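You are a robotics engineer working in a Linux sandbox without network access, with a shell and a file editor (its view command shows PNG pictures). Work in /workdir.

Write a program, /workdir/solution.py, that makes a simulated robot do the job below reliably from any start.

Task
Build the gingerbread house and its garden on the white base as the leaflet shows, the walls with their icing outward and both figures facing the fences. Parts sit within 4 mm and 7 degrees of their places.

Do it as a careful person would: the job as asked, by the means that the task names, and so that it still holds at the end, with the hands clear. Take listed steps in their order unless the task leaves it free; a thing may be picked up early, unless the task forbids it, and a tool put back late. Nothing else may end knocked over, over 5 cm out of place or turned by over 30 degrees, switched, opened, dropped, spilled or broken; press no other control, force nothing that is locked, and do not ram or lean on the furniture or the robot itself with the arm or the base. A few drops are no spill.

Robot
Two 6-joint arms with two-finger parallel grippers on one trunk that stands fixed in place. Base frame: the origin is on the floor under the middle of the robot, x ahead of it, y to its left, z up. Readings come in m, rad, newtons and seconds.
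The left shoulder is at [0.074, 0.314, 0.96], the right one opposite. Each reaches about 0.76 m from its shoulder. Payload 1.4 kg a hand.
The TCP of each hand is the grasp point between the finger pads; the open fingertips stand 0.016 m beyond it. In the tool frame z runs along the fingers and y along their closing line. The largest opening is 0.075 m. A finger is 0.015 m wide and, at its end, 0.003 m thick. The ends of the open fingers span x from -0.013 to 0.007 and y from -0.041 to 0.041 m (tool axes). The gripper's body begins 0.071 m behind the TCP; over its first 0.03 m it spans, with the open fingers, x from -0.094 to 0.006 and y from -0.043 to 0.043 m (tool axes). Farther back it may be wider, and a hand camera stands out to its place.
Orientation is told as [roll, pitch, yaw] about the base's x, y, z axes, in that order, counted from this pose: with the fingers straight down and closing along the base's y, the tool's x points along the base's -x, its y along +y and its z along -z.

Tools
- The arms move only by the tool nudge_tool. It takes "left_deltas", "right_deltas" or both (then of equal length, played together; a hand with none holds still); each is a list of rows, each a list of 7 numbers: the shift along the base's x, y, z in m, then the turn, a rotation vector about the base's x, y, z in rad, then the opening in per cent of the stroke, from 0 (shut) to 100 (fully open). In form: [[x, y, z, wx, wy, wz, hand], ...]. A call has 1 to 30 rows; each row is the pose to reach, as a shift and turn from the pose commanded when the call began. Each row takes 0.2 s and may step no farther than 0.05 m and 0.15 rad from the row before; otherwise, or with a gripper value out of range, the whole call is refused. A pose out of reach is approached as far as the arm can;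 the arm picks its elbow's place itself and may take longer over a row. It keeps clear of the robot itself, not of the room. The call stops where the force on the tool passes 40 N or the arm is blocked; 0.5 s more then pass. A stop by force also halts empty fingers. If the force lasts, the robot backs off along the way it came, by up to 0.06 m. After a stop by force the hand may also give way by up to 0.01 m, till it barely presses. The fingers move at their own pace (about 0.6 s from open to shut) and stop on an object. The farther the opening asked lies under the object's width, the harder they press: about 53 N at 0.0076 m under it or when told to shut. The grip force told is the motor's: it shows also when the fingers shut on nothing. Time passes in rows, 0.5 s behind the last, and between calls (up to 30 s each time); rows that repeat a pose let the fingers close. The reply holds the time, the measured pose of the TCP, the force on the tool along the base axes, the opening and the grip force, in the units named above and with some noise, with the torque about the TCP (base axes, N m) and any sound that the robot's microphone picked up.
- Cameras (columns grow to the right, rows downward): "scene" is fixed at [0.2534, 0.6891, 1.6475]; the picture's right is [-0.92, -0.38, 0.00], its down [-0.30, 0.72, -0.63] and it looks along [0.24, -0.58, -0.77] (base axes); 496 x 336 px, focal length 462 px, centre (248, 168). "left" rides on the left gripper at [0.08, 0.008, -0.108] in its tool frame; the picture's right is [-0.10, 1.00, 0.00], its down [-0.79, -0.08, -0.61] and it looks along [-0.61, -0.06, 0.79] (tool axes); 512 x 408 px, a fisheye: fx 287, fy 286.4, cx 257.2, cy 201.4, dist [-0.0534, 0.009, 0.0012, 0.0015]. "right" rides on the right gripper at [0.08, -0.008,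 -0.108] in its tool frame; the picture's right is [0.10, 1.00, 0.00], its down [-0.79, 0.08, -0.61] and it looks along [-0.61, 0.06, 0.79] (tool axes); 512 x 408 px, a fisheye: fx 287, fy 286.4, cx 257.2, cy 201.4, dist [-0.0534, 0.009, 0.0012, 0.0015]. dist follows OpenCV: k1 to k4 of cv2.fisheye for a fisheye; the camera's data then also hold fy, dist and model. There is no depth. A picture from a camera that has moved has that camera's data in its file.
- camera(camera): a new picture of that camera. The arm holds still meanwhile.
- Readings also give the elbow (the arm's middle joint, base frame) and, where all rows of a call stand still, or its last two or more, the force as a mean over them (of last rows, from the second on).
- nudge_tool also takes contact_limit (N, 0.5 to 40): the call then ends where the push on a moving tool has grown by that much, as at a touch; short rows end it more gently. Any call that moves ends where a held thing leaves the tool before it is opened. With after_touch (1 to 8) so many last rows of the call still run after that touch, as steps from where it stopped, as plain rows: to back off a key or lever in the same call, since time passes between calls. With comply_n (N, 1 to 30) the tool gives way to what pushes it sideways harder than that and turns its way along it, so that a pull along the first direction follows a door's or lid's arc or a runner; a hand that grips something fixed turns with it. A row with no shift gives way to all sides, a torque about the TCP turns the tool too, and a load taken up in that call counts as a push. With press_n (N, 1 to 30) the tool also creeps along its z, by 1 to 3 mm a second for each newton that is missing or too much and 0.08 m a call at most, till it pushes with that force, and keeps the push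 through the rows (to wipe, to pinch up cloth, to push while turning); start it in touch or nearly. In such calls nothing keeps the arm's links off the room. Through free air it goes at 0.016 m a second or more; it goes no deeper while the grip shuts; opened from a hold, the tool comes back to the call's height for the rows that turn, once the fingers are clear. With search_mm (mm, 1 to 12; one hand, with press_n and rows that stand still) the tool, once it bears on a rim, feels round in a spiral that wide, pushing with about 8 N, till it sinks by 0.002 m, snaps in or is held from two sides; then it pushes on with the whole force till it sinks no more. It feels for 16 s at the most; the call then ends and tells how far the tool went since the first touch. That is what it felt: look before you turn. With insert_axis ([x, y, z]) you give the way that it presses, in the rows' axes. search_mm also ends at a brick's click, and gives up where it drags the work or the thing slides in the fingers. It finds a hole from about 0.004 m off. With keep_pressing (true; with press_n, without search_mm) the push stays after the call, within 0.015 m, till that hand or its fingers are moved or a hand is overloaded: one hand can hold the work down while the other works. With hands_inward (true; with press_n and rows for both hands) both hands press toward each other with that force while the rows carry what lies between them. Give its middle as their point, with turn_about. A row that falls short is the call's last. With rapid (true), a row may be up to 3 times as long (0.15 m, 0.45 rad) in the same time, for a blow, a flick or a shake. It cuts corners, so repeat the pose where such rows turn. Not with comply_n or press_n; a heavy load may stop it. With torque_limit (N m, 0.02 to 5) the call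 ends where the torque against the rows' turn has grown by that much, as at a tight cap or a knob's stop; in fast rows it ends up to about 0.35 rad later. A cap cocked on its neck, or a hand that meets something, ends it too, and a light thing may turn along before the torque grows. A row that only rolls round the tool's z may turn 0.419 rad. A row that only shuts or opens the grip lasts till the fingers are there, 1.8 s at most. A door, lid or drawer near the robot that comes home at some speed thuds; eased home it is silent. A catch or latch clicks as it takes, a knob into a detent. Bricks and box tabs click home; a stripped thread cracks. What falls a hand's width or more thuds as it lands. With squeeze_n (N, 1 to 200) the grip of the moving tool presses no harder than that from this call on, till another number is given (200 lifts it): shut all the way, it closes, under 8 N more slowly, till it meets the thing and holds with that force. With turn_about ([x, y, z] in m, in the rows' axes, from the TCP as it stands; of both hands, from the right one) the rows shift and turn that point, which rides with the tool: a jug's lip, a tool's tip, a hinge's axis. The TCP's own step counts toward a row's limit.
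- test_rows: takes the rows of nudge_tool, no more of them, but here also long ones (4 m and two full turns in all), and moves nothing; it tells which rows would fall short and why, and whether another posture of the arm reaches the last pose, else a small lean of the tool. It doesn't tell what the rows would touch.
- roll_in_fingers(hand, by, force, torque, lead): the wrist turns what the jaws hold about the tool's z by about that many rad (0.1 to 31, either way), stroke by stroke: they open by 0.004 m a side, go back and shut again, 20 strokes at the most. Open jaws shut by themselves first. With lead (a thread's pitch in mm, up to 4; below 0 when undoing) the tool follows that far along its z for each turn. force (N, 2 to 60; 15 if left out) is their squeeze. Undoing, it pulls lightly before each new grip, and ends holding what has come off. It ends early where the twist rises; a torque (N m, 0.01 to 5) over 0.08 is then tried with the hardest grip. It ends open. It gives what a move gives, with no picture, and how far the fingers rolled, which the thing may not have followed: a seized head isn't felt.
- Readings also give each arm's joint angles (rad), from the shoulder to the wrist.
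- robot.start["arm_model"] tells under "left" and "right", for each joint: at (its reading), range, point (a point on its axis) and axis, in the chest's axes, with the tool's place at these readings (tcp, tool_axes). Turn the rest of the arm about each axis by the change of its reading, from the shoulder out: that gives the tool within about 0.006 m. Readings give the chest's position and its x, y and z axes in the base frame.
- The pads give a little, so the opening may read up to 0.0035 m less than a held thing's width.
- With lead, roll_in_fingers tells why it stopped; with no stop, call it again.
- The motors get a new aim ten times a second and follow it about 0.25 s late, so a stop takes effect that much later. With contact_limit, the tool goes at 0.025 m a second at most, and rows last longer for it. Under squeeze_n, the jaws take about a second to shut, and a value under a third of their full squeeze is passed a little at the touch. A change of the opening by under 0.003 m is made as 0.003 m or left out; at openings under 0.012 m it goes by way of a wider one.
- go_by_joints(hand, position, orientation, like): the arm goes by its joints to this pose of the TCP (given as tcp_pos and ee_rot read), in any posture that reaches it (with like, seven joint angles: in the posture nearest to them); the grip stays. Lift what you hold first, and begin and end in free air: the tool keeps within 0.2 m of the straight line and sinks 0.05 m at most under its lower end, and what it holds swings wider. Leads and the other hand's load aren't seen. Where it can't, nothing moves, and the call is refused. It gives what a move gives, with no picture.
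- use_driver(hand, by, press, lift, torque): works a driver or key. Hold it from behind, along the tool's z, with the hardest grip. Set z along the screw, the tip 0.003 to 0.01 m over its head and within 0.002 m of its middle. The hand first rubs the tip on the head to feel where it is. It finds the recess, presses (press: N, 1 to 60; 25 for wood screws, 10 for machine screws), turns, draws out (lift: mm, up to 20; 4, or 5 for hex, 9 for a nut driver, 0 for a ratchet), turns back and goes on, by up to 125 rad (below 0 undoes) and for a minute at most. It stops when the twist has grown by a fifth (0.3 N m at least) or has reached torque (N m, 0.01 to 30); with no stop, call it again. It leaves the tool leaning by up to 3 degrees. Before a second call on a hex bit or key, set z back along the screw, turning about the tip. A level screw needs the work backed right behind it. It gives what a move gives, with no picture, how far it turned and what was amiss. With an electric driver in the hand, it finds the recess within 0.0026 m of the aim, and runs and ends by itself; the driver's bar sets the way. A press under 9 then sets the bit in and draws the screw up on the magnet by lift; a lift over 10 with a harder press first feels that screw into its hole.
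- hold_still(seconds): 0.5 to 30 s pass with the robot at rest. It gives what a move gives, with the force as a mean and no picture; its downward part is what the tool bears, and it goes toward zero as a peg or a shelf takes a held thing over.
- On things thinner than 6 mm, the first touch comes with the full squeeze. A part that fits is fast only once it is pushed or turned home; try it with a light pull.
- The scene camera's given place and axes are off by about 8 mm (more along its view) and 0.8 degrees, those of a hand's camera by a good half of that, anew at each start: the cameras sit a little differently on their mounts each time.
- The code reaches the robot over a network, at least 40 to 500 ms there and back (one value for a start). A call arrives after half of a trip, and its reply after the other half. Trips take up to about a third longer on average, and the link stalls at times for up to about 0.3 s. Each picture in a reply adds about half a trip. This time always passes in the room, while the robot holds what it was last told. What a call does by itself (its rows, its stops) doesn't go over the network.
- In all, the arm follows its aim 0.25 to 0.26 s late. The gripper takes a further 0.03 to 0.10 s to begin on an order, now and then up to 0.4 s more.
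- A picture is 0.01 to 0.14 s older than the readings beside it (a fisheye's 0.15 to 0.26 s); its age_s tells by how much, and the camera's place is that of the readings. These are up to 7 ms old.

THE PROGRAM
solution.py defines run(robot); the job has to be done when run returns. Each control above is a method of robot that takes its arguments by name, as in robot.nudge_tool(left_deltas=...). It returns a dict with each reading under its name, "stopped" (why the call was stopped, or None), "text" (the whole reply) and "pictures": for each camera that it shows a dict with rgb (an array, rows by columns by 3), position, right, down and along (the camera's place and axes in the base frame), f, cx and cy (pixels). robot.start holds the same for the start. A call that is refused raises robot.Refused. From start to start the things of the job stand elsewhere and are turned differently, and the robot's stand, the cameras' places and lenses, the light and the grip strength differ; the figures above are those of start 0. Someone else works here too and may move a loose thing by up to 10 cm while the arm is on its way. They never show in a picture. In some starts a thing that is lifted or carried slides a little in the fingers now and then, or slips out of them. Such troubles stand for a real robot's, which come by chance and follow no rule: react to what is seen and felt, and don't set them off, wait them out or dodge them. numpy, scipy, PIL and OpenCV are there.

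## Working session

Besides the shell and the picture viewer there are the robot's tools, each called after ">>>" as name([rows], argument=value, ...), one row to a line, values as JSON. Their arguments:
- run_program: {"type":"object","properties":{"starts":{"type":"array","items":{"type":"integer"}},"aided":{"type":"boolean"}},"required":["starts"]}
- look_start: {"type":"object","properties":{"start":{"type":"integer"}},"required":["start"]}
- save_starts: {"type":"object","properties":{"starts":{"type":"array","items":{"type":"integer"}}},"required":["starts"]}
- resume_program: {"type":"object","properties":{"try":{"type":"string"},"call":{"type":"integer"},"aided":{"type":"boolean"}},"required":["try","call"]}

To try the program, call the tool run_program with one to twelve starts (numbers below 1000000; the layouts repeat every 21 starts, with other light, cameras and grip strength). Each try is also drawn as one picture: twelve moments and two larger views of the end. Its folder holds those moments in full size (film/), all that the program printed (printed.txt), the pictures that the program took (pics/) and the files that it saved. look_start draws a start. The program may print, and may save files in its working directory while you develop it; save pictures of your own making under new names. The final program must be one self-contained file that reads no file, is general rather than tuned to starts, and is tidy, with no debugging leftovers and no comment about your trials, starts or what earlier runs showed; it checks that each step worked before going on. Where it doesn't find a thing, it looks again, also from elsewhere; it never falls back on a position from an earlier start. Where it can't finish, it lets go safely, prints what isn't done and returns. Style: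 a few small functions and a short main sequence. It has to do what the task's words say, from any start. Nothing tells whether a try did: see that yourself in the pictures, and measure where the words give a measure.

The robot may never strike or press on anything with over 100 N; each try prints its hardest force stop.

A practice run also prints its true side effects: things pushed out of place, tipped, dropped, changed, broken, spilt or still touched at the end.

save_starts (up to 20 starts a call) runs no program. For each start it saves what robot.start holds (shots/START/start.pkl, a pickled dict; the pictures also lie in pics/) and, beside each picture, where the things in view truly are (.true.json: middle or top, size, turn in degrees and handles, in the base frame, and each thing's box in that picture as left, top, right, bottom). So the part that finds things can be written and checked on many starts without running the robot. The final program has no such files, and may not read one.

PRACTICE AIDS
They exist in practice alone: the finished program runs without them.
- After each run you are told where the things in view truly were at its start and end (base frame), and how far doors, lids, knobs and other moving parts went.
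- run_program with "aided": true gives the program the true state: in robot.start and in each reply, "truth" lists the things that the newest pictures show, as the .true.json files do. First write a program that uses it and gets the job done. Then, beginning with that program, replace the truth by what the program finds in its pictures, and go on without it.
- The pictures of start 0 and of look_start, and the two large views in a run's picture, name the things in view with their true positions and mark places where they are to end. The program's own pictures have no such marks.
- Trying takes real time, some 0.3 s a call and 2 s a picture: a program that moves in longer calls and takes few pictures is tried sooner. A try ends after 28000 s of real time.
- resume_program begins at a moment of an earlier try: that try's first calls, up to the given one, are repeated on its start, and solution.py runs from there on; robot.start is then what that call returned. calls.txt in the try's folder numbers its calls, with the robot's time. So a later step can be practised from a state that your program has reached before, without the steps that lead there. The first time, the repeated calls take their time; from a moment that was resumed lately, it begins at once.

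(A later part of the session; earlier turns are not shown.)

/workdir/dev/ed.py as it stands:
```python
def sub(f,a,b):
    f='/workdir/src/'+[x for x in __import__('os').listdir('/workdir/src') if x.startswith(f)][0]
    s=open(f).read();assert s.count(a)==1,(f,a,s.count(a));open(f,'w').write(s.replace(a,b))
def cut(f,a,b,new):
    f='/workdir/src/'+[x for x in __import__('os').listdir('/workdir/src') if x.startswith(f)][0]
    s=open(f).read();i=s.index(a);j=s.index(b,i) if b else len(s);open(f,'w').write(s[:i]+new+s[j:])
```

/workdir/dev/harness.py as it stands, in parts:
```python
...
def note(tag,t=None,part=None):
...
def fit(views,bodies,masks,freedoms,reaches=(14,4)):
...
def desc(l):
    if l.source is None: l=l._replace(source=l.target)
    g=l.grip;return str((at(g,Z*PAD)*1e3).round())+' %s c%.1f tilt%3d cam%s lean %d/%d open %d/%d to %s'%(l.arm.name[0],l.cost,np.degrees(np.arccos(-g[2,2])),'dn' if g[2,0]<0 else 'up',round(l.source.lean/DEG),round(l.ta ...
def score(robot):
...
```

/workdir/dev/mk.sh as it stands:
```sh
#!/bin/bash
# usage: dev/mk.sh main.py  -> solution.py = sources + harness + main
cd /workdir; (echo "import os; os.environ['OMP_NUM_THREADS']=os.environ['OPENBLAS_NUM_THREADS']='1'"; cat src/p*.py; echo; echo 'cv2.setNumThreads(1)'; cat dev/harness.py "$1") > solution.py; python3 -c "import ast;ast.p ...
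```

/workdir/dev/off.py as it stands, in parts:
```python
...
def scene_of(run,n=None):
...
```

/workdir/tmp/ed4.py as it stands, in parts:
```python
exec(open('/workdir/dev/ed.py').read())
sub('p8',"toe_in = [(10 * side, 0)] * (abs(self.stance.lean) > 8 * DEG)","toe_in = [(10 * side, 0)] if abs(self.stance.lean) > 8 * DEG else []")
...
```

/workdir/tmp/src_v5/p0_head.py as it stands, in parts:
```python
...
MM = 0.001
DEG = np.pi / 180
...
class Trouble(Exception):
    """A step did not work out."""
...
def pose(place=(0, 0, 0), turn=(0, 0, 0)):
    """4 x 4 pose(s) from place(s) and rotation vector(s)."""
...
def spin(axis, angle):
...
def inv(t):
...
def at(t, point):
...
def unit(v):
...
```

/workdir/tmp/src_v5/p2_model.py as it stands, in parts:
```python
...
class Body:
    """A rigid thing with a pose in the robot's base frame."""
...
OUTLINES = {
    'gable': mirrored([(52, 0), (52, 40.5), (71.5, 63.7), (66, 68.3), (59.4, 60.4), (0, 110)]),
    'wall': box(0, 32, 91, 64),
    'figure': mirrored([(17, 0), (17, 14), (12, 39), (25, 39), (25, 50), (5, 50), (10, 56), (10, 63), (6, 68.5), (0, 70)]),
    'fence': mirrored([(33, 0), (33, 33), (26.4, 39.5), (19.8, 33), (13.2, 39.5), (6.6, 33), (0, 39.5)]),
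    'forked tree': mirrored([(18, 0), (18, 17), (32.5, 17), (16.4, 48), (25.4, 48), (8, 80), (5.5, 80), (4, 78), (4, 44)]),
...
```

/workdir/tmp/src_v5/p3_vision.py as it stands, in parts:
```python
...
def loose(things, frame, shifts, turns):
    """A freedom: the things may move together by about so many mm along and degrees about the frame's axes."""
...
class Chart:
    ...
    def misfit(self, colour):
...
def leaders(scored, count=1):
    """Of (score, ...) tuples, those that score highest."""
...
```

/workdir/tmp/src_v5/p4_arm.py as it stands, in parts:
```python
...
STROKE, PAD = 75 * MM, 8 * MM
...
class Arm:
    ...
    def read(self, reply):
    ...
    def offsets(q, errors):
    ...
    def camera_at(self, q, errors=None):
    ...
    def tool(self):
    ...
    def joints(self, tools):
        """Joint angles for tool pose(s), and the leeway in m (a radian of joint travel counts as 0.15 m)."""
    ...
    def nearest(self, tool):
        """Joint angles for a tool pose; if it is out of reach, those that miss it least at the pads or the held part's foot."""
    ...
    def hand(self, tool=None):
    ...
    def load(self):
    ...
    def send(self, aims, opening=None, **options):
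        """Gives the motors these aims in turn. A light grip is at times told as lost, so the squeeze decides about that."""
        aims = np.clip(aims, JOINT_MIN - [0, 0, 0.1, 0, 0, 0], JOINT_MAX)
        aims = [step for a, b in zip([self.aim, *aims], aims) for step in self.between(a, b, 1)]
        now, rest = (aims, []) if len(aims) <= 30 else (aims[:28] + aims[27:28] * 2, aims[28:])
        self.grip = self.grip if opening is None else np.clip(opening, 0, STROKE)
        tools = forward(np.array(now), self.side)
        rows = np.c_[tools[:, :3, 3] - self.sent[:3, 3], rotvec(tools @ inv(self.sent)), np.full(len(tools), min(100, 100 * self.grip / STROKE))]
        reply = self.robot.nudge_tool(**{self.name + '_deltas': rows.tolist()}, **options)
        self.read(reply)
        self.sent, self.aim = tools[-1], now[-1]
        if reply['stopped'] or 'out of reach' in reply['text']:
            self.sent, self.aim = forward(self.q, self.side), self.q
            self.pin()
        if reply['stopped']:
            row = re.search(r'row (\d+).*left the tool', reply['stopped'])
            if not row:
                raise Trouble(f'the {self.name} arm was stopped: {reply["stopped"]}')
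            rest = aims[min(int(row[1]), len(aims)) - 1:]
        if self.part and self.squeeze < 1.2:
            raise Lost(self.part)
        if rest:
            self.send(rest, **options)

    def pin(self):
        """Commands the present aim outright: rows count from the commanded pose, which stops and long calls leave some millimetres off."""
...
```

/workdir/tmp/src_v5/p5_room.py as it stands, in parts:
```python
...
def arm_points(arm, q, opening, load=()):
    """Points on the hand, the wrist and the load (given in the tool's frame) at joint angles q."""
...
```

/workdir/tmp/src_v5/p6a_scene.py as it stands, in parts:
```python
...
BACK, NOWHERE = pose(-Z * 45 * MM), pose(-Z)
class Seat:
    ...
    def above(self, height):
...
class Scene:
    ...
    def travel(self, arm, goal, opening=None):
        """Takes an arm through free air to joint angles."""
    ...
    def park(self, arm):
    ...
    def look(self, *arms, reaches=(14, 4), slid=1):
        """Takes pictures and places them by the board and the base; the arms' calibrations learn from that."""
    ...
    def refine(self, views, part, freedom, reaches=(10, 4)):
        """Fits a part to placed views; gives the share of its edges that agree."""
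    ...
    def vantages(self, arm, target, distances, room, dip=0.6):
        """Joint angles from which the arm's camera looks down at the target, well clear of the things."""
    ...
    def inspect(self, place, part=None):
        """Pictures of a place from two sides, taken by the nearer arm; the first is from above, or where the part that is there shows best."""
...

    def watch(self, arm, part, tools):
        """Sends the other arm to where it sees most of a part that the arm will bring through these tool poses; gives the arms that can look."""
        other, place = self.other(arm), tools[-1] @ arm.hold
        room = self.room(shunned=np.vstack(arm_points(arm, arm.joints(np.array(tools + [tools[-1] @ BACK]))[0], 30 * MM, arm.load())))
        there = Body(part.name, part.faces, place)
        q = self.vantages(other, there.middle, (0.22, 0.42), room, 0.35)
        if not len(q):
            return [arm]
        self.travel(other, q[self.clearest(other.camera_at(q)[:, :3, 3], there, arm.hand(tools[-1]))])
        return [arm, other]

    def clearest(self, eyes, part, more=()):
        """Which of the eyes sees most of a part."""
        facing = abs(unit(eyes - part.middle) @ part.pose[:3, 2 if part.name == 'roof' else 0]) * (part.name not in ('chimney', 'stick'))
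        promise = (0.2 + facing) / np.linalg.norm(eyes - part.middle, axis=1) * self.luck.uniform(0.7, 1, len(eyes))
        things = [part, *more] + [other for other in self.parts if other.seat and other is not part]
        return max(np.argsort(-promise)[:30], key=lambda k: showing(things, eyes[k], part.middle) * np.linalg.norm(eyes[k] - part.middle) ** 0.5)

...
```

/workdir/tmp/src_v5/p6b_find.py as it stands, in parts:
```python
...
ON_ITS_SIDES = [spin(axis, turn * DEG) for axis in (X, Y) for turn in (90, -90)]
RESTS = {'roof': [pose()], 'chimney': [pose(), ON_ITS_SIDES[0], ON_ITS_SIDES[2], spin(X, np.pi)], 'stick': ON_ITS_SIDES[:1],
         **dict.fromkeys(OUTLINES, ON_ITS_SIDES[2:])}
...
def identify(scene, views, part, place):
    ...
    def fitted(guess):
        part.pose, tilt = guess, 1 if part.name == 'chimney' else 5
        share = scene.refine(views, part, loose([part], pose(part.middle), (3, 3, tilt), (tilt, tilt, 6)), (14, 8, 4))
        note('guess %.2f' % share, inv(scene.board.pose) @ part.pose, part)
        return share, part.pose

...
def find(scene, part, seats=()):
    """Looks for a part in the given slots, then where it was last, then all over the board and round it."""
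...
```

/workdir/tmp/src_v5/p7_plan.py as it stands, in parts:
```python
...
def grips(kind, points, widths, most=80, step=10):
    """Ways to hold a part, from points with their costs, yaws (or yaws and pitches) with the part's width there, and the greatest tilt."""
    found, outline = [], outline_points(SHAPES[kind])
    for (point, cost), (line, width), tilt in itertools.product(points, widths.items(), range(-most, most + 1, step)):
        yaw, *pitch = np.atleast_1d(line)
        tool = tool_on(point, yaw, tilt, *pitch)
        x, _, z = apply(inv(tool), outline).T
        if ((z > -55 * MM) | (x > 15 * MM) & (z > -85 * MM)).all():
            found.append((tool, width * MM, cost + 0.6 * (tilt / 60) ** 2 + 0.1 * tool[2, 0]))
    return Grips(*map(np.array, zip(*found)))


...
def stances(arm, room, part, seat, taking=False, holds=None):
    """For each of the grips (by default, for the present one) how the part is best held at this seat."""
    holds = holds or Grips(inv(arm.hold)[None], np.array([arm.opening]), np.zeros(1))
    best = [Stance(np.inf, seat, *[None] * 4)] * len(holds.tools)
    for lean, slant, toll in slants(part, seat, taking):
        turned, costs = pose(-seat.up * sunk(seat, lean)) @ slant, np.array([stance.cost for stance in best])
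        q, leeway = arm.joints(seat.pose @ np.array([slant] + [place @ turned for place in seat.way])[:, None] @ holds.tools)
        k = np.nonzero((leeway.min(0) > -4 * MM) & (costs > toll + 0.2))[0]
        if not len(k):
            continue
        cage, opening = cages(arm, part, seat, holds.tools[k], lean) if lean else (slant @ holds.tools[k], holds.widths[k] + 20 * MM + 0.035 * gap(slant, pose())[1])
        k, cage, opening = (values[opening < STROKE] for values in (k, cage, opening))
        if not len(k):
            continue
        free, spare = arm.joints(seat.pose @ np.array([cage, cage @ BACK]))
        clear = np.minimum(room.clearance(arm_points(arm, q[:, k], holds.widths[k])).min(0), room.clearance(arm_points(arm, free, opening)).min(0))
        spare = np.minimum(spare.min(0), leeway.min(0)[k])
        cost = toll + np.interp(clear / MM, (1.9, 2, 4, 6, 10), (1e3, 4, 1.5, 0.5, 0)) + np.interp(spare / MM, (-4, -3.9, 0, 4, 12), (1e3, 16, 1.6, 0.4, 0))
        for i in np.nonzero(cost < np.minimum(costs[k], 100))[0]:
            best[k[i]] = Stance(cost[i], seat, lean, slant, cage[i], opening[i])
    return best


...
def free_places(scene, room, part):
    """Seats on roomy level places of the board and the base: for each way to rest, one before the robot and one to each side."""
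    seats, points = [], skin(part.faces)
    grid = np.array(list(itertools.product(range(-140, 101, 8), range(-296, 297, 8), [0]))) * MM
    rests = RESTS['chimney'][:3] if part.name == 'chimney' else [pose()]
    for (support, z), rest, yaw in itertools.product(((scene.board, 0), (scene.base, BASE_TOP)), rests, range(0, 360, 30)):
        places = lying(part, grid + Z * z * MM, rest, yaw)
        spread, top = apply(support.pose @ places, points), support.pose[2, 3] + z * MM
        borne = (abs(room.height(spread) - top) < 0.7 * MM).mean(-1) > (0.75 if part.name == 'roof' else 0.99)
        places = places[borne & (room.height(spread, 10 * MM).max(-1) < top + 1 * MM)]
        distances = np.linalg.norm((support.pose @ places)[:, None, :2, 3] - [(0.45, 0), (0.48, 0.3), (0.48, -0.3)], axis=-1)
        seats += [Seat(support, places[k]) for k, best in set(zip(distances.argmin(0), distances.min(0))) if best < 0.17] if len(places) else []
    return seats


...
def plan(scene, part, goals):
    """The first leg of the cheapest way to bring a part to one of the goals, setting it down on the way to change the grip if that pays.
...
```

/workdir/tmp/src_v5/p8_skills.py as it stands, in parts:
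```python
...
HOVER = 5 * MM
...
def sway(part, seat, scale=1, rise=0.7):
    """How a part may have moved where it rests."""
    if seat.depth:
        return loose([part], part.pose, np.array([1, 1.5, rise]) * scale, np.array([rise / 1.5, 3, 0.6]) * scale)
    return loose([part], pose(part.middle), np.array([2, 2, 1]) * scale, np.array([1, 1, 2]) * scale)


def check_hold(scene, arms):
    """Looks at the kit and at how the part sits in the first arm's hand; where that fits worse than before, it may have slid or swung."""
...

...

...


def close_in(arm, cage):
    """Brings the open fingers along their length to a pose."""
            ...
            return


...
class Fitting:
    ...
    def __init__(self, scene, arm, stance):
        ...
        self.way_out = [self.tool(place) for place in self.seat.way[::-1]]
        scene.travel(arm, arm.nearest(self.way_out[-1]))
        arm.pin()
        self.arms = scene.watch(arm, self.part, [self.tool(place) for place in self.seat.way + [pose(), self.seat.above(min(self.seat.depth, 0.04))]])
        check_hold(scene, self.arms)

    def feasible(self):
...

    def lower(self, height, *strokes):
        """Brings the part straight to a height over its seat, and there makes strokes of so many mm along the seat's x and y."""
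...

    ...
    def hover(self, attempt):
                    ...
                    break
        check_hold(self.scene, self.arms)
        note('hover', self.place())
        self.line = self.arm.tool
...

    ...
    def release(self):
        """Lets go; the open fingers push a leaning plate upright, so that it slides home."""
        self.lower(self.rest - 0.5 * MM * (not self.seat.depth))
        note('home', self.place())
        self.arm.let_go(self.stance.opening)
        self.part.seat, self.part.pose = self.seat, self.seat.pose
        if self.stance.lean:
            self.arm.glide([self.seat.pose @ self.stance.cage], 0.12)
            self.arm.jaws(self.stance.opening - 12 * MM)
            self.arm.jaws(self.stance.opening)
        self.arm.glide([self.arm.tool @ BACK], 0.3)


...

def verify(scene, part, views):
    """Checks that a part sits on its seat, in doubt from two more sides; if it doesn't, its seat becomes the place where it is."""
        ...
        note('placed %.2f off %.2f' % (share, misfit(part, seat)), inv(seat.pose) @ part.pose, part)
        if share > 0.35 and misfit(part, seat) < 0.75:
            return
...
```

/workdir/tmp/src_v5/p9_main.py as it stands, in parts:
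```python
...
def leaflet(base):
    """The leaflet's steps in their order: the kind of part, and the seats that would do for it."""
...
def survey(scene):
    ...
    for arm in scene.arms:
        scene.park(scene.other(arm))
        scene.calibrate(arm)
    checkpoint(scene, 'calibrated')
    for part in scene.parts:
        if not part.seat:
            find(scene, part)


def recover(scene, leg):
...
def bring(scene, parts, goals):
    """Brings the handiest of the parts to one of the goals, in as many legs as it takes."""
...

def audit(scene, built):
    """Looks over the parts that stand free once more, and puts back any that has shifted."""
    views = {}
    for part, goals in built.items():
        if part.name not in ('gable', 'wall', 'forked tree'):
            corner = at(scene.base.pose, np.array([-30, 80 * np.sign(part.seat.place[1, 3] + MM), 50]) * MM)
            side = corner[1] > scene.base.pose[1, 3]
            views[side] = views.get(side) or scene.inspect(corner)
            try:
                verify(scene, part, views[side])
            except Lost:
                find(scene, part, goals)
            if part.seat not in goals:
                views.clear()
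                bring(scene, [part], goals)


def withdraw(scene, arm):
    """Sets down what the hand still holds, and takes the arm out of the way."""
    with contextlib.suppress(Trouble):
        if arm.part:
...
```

```bash
cd /workdir; cat > tmp/e5.py <<'E'
exec(open('/workdir/dev/ed.py').read())
# blocked by the other arm
sub('p4',"""            self.pin()
        if reply['stopped']:
            row""","""            self.pin()
        if 'would meet' in reply['text']:
            raise Trouble(f'the robot is in the way of its {self.name} arm')
        if reply['stopped']:
            row""")
# watcher: a new vantage each time, aimed between the first and the last place
cut('p6a',"    def watch(self","    def clearest",'''    def watch(self, arm, part, tools):
        """Sends the other arm to a new place from which it sees most of a part on its way through these tool poses; gives the arms that can look."""
        other, there = self.other(arm), Body(part.name, part.faces, tools[-1] @ arm.hold)
        room = self.room(shunned=np.vstack(arm_points(arm, arm.joints(np.array(tools + [tools[-1] @ BACK]))[0], 30 * MM, arm.load())))
        q = self.vantages(other, there.middle + (tools[0] - tools[-1])[:3, 3] / 3, (0.22, 0.42), room, 0.35)
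        if not len(q):
            return [arm]
        eyes = other.camera_at(q)[:, :3, 3]
        away = np.linalg.norm(eyes - other.camera_at(other.q)[:3, 3], axis=1)
        fresh = away >= min(0.1, np.median(away))
        self.travel(other, q[fresh][self.clearest(eyes[fresh], there, arm.hand(tools[-1]))])
        return [arm, other]

''')
sub('p6b',"part.pose, tilt = guess, 1 if part.name == 'chimney' else 5","part.pose, tilt = guess, 0.5 if part.name == 'chimney' else 5")
sub('p7',"cost + 0.6 * (tilt / 60) ** 2 + 0.1 * tool[2, 0]))","cost + 0.6 * (tilt / 60) ** 2 + 0.1 * tool[2, 0] + (width - min(widths.values())) / 4))")
sub('p7',"""        k = np.nonzero((leeway.min(0) > -4 * MM)""","""        leeway[1] += 8 * MM * (len(seat.way) > 1)
        k = np.nonzero((leeway.min(0) > -4 * MM)""")
sub('p7',"rests = RESTS['chimney'][:3] if","rests = [pose()] + ON_ITS_SIDES if")
sub('p8',"""    return loose([part], pose(part.middle), np.array([2, 2, 1]) * scale, np.array([1, 1, 2]) * scale)""",
"""    return loose([part], pose(part.middle), np.array([2, 2, 0.15 if part.name == 'chimney' else 1]) * scale, np.array([1, 1, 2]) * scale)""")
cut('p8',"def check_hold","def close_in",'''def check_hold(scene, arms, play=1):
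    """Looks at the kit and at how the part sits in the first arm's hand, and tells how well that fits.

    Where it fits worse than before, the part may have slid or swung; that is believed only on a clearly better fit.
    """
    arm, part, views = arms[0], arms[0].part, scene.look(*arms)
    pads, expected = arm.tool @ pose(Z * PAD), part.pose
    down, play = unit(pads[:3, 1] * pads[2, 1] - Z) * MM, 0.2 if part.name == 'chimney' else play
    # A held roof shows a little narrower along the grip's line.
    squashed = np.eye(4) - 0.006 * arm.squeeze * (part.name == 'roof') * np.pad(np.outer(arm.hold[1, :3], arm.hold[1, :3]), (0, 1))

    def fitted(start, scale, reaches):
        freedoms = [loose([part], pads, np.array([2, 0.7, 2]) * scale, np.array([0.6, 3, 0.6]) * scale)[part], np.r_[1.5 * down, 0, 0, 0]]
        if part.name == 'roof':
            freedoms.append(loose([part], start, 0, Z * 2 * scale)[part])
        part.pose = start @ squashed
        return scene.refine(views, part, {part: np.column_stack(freedoms)}, reaches), part.pose @ np.linalg.inv(squashed)

    share, place = fitted(expected, play, (10, 4))
    tag = '%.2f' % share
    if share < max(0.45, arm.share - 0.12):
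        other = leaders([fitted(expected, 4, (36, 14, 4))] + [fitted(pose(down * slide) @ expected, play, (16, 8, 4)) for slide in (-7, 7, 14, 21)])[0]
        if max(share, other[0]) < 0.3 and part.name in OUTLINES:
            swung = [pads @ spin(Y, angle * DEG) @ inv(pads) @ expected for angle in range(-90, 91, 12) if abs(angle) > 10]
            other = leaders([other] + [fitted(start, 2.5, (20, 10, 4)) for start in swung])[0]
        tag += ' %.2f' % other[0]
        if other[0] > max(0.55, share + 0.17):
            share, place = leaders([other, fitted(other[1], 1, (10, 4))])[0]
    part.pose = place if share > 0.3 else expected
    arm.hold, arm.share = inv(arm.tool) @ part.pose, share
    note('hold %s %.1f N' % (tag, arm.squeeze), arm.grip0 @ arm.hold, arm.part)
    return share


''')
sub('p8',"""        scene.travel(arm, arm.nearest(self.way_out[-1]))
        arm.pin()
        self.arms = scene.watch(arm, self.part, [self.tool(place) for place in self.seat.way + [pose(), self.seat.above(min(self.seat.depth, 0.04))]])
        check_hold(scene, self.arms)
""","""        scene.park(scene.other(arm))
        scene.travel(arm, arm.nearest(self.way_out[-1]))
        arm.pin()
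        for _ in range(3):
            self.arms = scene.watch(arm, self.part, [self.tool(place) for place in self.seat.way + [pose(), self.seat.above(min(self.seat.depth, 0.04))]])
            if check_hold(scene, self.arms) > 0.42:
                break
""")
sub('p8',"""    def lower(self, height""","""    def check(self, play):
        \"\"\"Looks at the part in the hand. A wall hardly shows its ends between the gables, but there they centre it.\"\"\"
        check_hold(self.scene, self.arms, play)
        if len(self.seat.way) > 1 and abs(self.offsets()[:, 0]).max() < 4 * MM:
            shift = -self.seat.pose[:3, 1] * at(self.place(), Z * 32 * MM)[1]
            self.arm.hold = inv(self.arm.tool) @ pose(shift) @ self.arm.tool @ self.arm.hold

    def lower(self, height""")
sub('p8',"""        check_hold(self.scene, self.arms)
        note('hover'""","""        self.check(1 if len(way) > 1 or self.misses else 0.5)
        note('hover'""")
sub('p8',"""        check_hold(self.scene, self.arms)
        note('down'""","""        self.check(1)
        note('down'""")
sub('p8',"""        self.lower(self.rest - 0.5 * MM * (not self.seat.depth))
        note('home', self.place())
""","""        self.lower(self.rest - 0.5 * MM * (not self.seat.depth))
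        for _ in range(3 * (not self.seat.depth)):
            along = self.offsets()[:, 0].mean()
            if abs(along) > 1.2 * MM:
                note('again', self.place())
                self.line = pose(-0.8 * along * self.seat.pose[:3, 0]) @ self.line
                self.lower(HOVER)
                self.lower(-0.5 * MM)
        note('home', self.place())
""")
sub('p8',"def verify(scene, part, views):","def verify(scene, part, views, limit=0.7):")
sub('p8',"if share > 0.35 and misfit(part, seat) < 0.75:","if share > 0.35 and misfit(part, seat) < limit:")
cut('p9',"def audit","def withdraw",'''def audit(scene, built):
    """Looks over the parts that stand free once more, and puts back any that has shifted; the chimney comes off before a roof does."""
    views, chimney = {}, scene.parts[-1]
    for part, goals in built.items():
        if part.name not in ('gable', 'wall', 'forked tree'):
            if part.seat in goals:
                side = np.sign(part.seat.place[1, 3] + MM)
                views[side] = views.get(side) or scene.inspect(at(scene.base.pose, np.array([-30, 80 * side, 50]) * MM))
                try:
                    verify(scene, part, views[side], 1.1)
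                except Lost:
                    find(scene, part, goals)
            if part.seat not in goals:
                if part.name == 'roof' and chimney.seat in built[chimney]:
                    bring(scene, [chimney], [seat for seat in free_places(scene, scene.room(chimney), chimney) if seat.up[2] > 0.9])
                views.clear()
                bring(scene, [part], goals)


''')
E
python3 tmp/e5.py; sed -i 's/np.degrees(np.arccos(-g\[2,2\]))/np.degrees(np.arccos(np.clip(-g[2,2],-1,1)))/' dev/harness.py; grep -n "arccos" dev/harness.py | cut -c1-120; grep -A12 Traceback runs/042_start252/out.txt | cut -c1-150
```

```text
24:        if tr: e='| est-true %s yaw %.1f tilt %.0f/%s'%((c-tr['centre'])*1e3,(np.degrees(np.arctan2(part.pose[1,0],pa
66:    g=l.grip;return str((at(g,Z*PAD)*1e3).round())+' %s c%.1f tilt%3d cam%s lean %d/%d open %d/%d to %s'%(l.arm.name[
[262] Traceback (most recent call last):
  File "solution.py", line 1730, in run
    built[bring(S,[p for p in S.parts if p.name==kind and p not in built],goals)]=goals
          ~~~~~^^^^^^^^^^^^^^^^^^^^^^^^^^^^^^^^^^^^^^^^^^^^^^^^^^^^^^^^^^^^^^^^^
  File "solution.py", line 1586, in bring
    say(leg.part.name, desc(leg))
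                       ~~~~^^^^^
  File "solution.py", line 1710, in desc
    g=l.grip;return str((at(g,Z*PAD)*1e3).round())+' %s c%.1f tilt%3d cam%s lean %d/%d open %d/%d to %s'%(l.arm.name[0],l.cost,np.degrees(np.arccos(-g
                                                   ~~~~~~~~~~~~~~~~~~~~~~~~~~~~~~~~~~~~~~~~~~~~~~~~~~~~~^~~~~~~~~~~~~~~~~~~~~~~~~~~~~~~~~~~~~~~~~~~~~~
ValueError: cannot convert float NaN to integer

[262] END real 1285 cpu 140
```

```bash
cd /workdir; cat > tmp/e6.py <<'E'
exec(open('/workdir/dev/ed.py').read())
sub('p8',"other = leaders([other] + [fitted(start, 2.5, (20, 10, 4)) for start in swung])[0]","other = leaders([other] + [found for found in (fitted(start, 2.5, (20, 10, 4)) for start in swung) if found[0] > 0.58])[0]")
sub('p8',"if other[0] > max(0.55, share + 0.17):","if other[0] > max(0.45, share + 0.19):")
E
python3 tmp/e6.py; python3 tmp/h1.py; cat > tmp/f3.py <<'E'
exec(open('/workdir/dev/off.py').read())
exec('def desc'+open('/workdir/dev/harness.py').read().split('def desc')[1].split('def score')[0])
for run,n in (('042_267',342),('042_257',460),('042_256',284),('042_268',350),('042_271',380),('042_269',315),('042_254',500),('042_264',350)):
    S=scene_of(run,n);part=S.parts[13];t=time.time()
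    if not part.seat: continue
    l=plan(S,part,leaflet(S.base)[6][1]);print(run,part.middle*1e3,desc(l) if l.cost<1e9 else 'inf',l.width,'%.0f s'%(time.time()-t))
E
python3 tmp/f3.py
```

```text
   hold 0.21 0.68 4.0 N [-0.5 73.4 15.4] [51.6 -0.3  0.1]
gable 11.747989892959595
   hold 0.11 0.73 4.0 N [ 0.5 31.8 26.3] [42.5 -0.7  0.7]
wall 10.378726482391357
042_267 [681.2 -90.8 754.4] [ 7.  0. 11.] r c6.5 tilt136 camdn lean 0/0 open 50/50 to [ -30. -313.] 0.03 20 s
042_257 [ 460.  -236.5  772. ] [ 0.  0. 25.] r c8.4 tilt 15 camdn lean 0/0 open 50/50 to [-92.   0.] 0.03 9 s
042_256 [ 416.7 -294.3  772. ] [ 0.  0. 25.] r c4.8 tilt 31 camdn lean 0/0 open 50/50 to [35.  0.] 0.03 0 s
042_268 [ 481.1 -199.   771.5] [ 0.  0. 25.] r c9.5 tilt 31 camdn lean 0/0 open 50/50 to [-68.  24.] 0.03 10 s
042_271 [ 538.1 -117.5  888.8] [ 0.  0. 25.] r c3.4 tilt 36 camup lean 0/0 open 46/46 to [35.  0.] 0.026000000000000002 0 s
042_269 [ 408.6 -220.2  771.6] [ 0.  0. 25.] r c6.2 tilt 36 camdn lean 0/0 open 50/50 to [35.  0.] 0.03 1 s
042_254 [ 650.  -216.6  755.9] [ 0.  0. 25.] r c12.2 tilt128 camdn lean 0/0 open 46/46 to [  -6. -103.] 0.026000000000000002 9 s
042_264 [ 740.7 -174.1  753. ] [-7.  0. 11.] r c13.7 tilt136 camdn lean 0/0 open 68/50 to [ -40. -128.] 0.03 15 s
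```

```bash
cd /workdir; dev/mk.sh dev/m6.py
```

```text
(no output)
```

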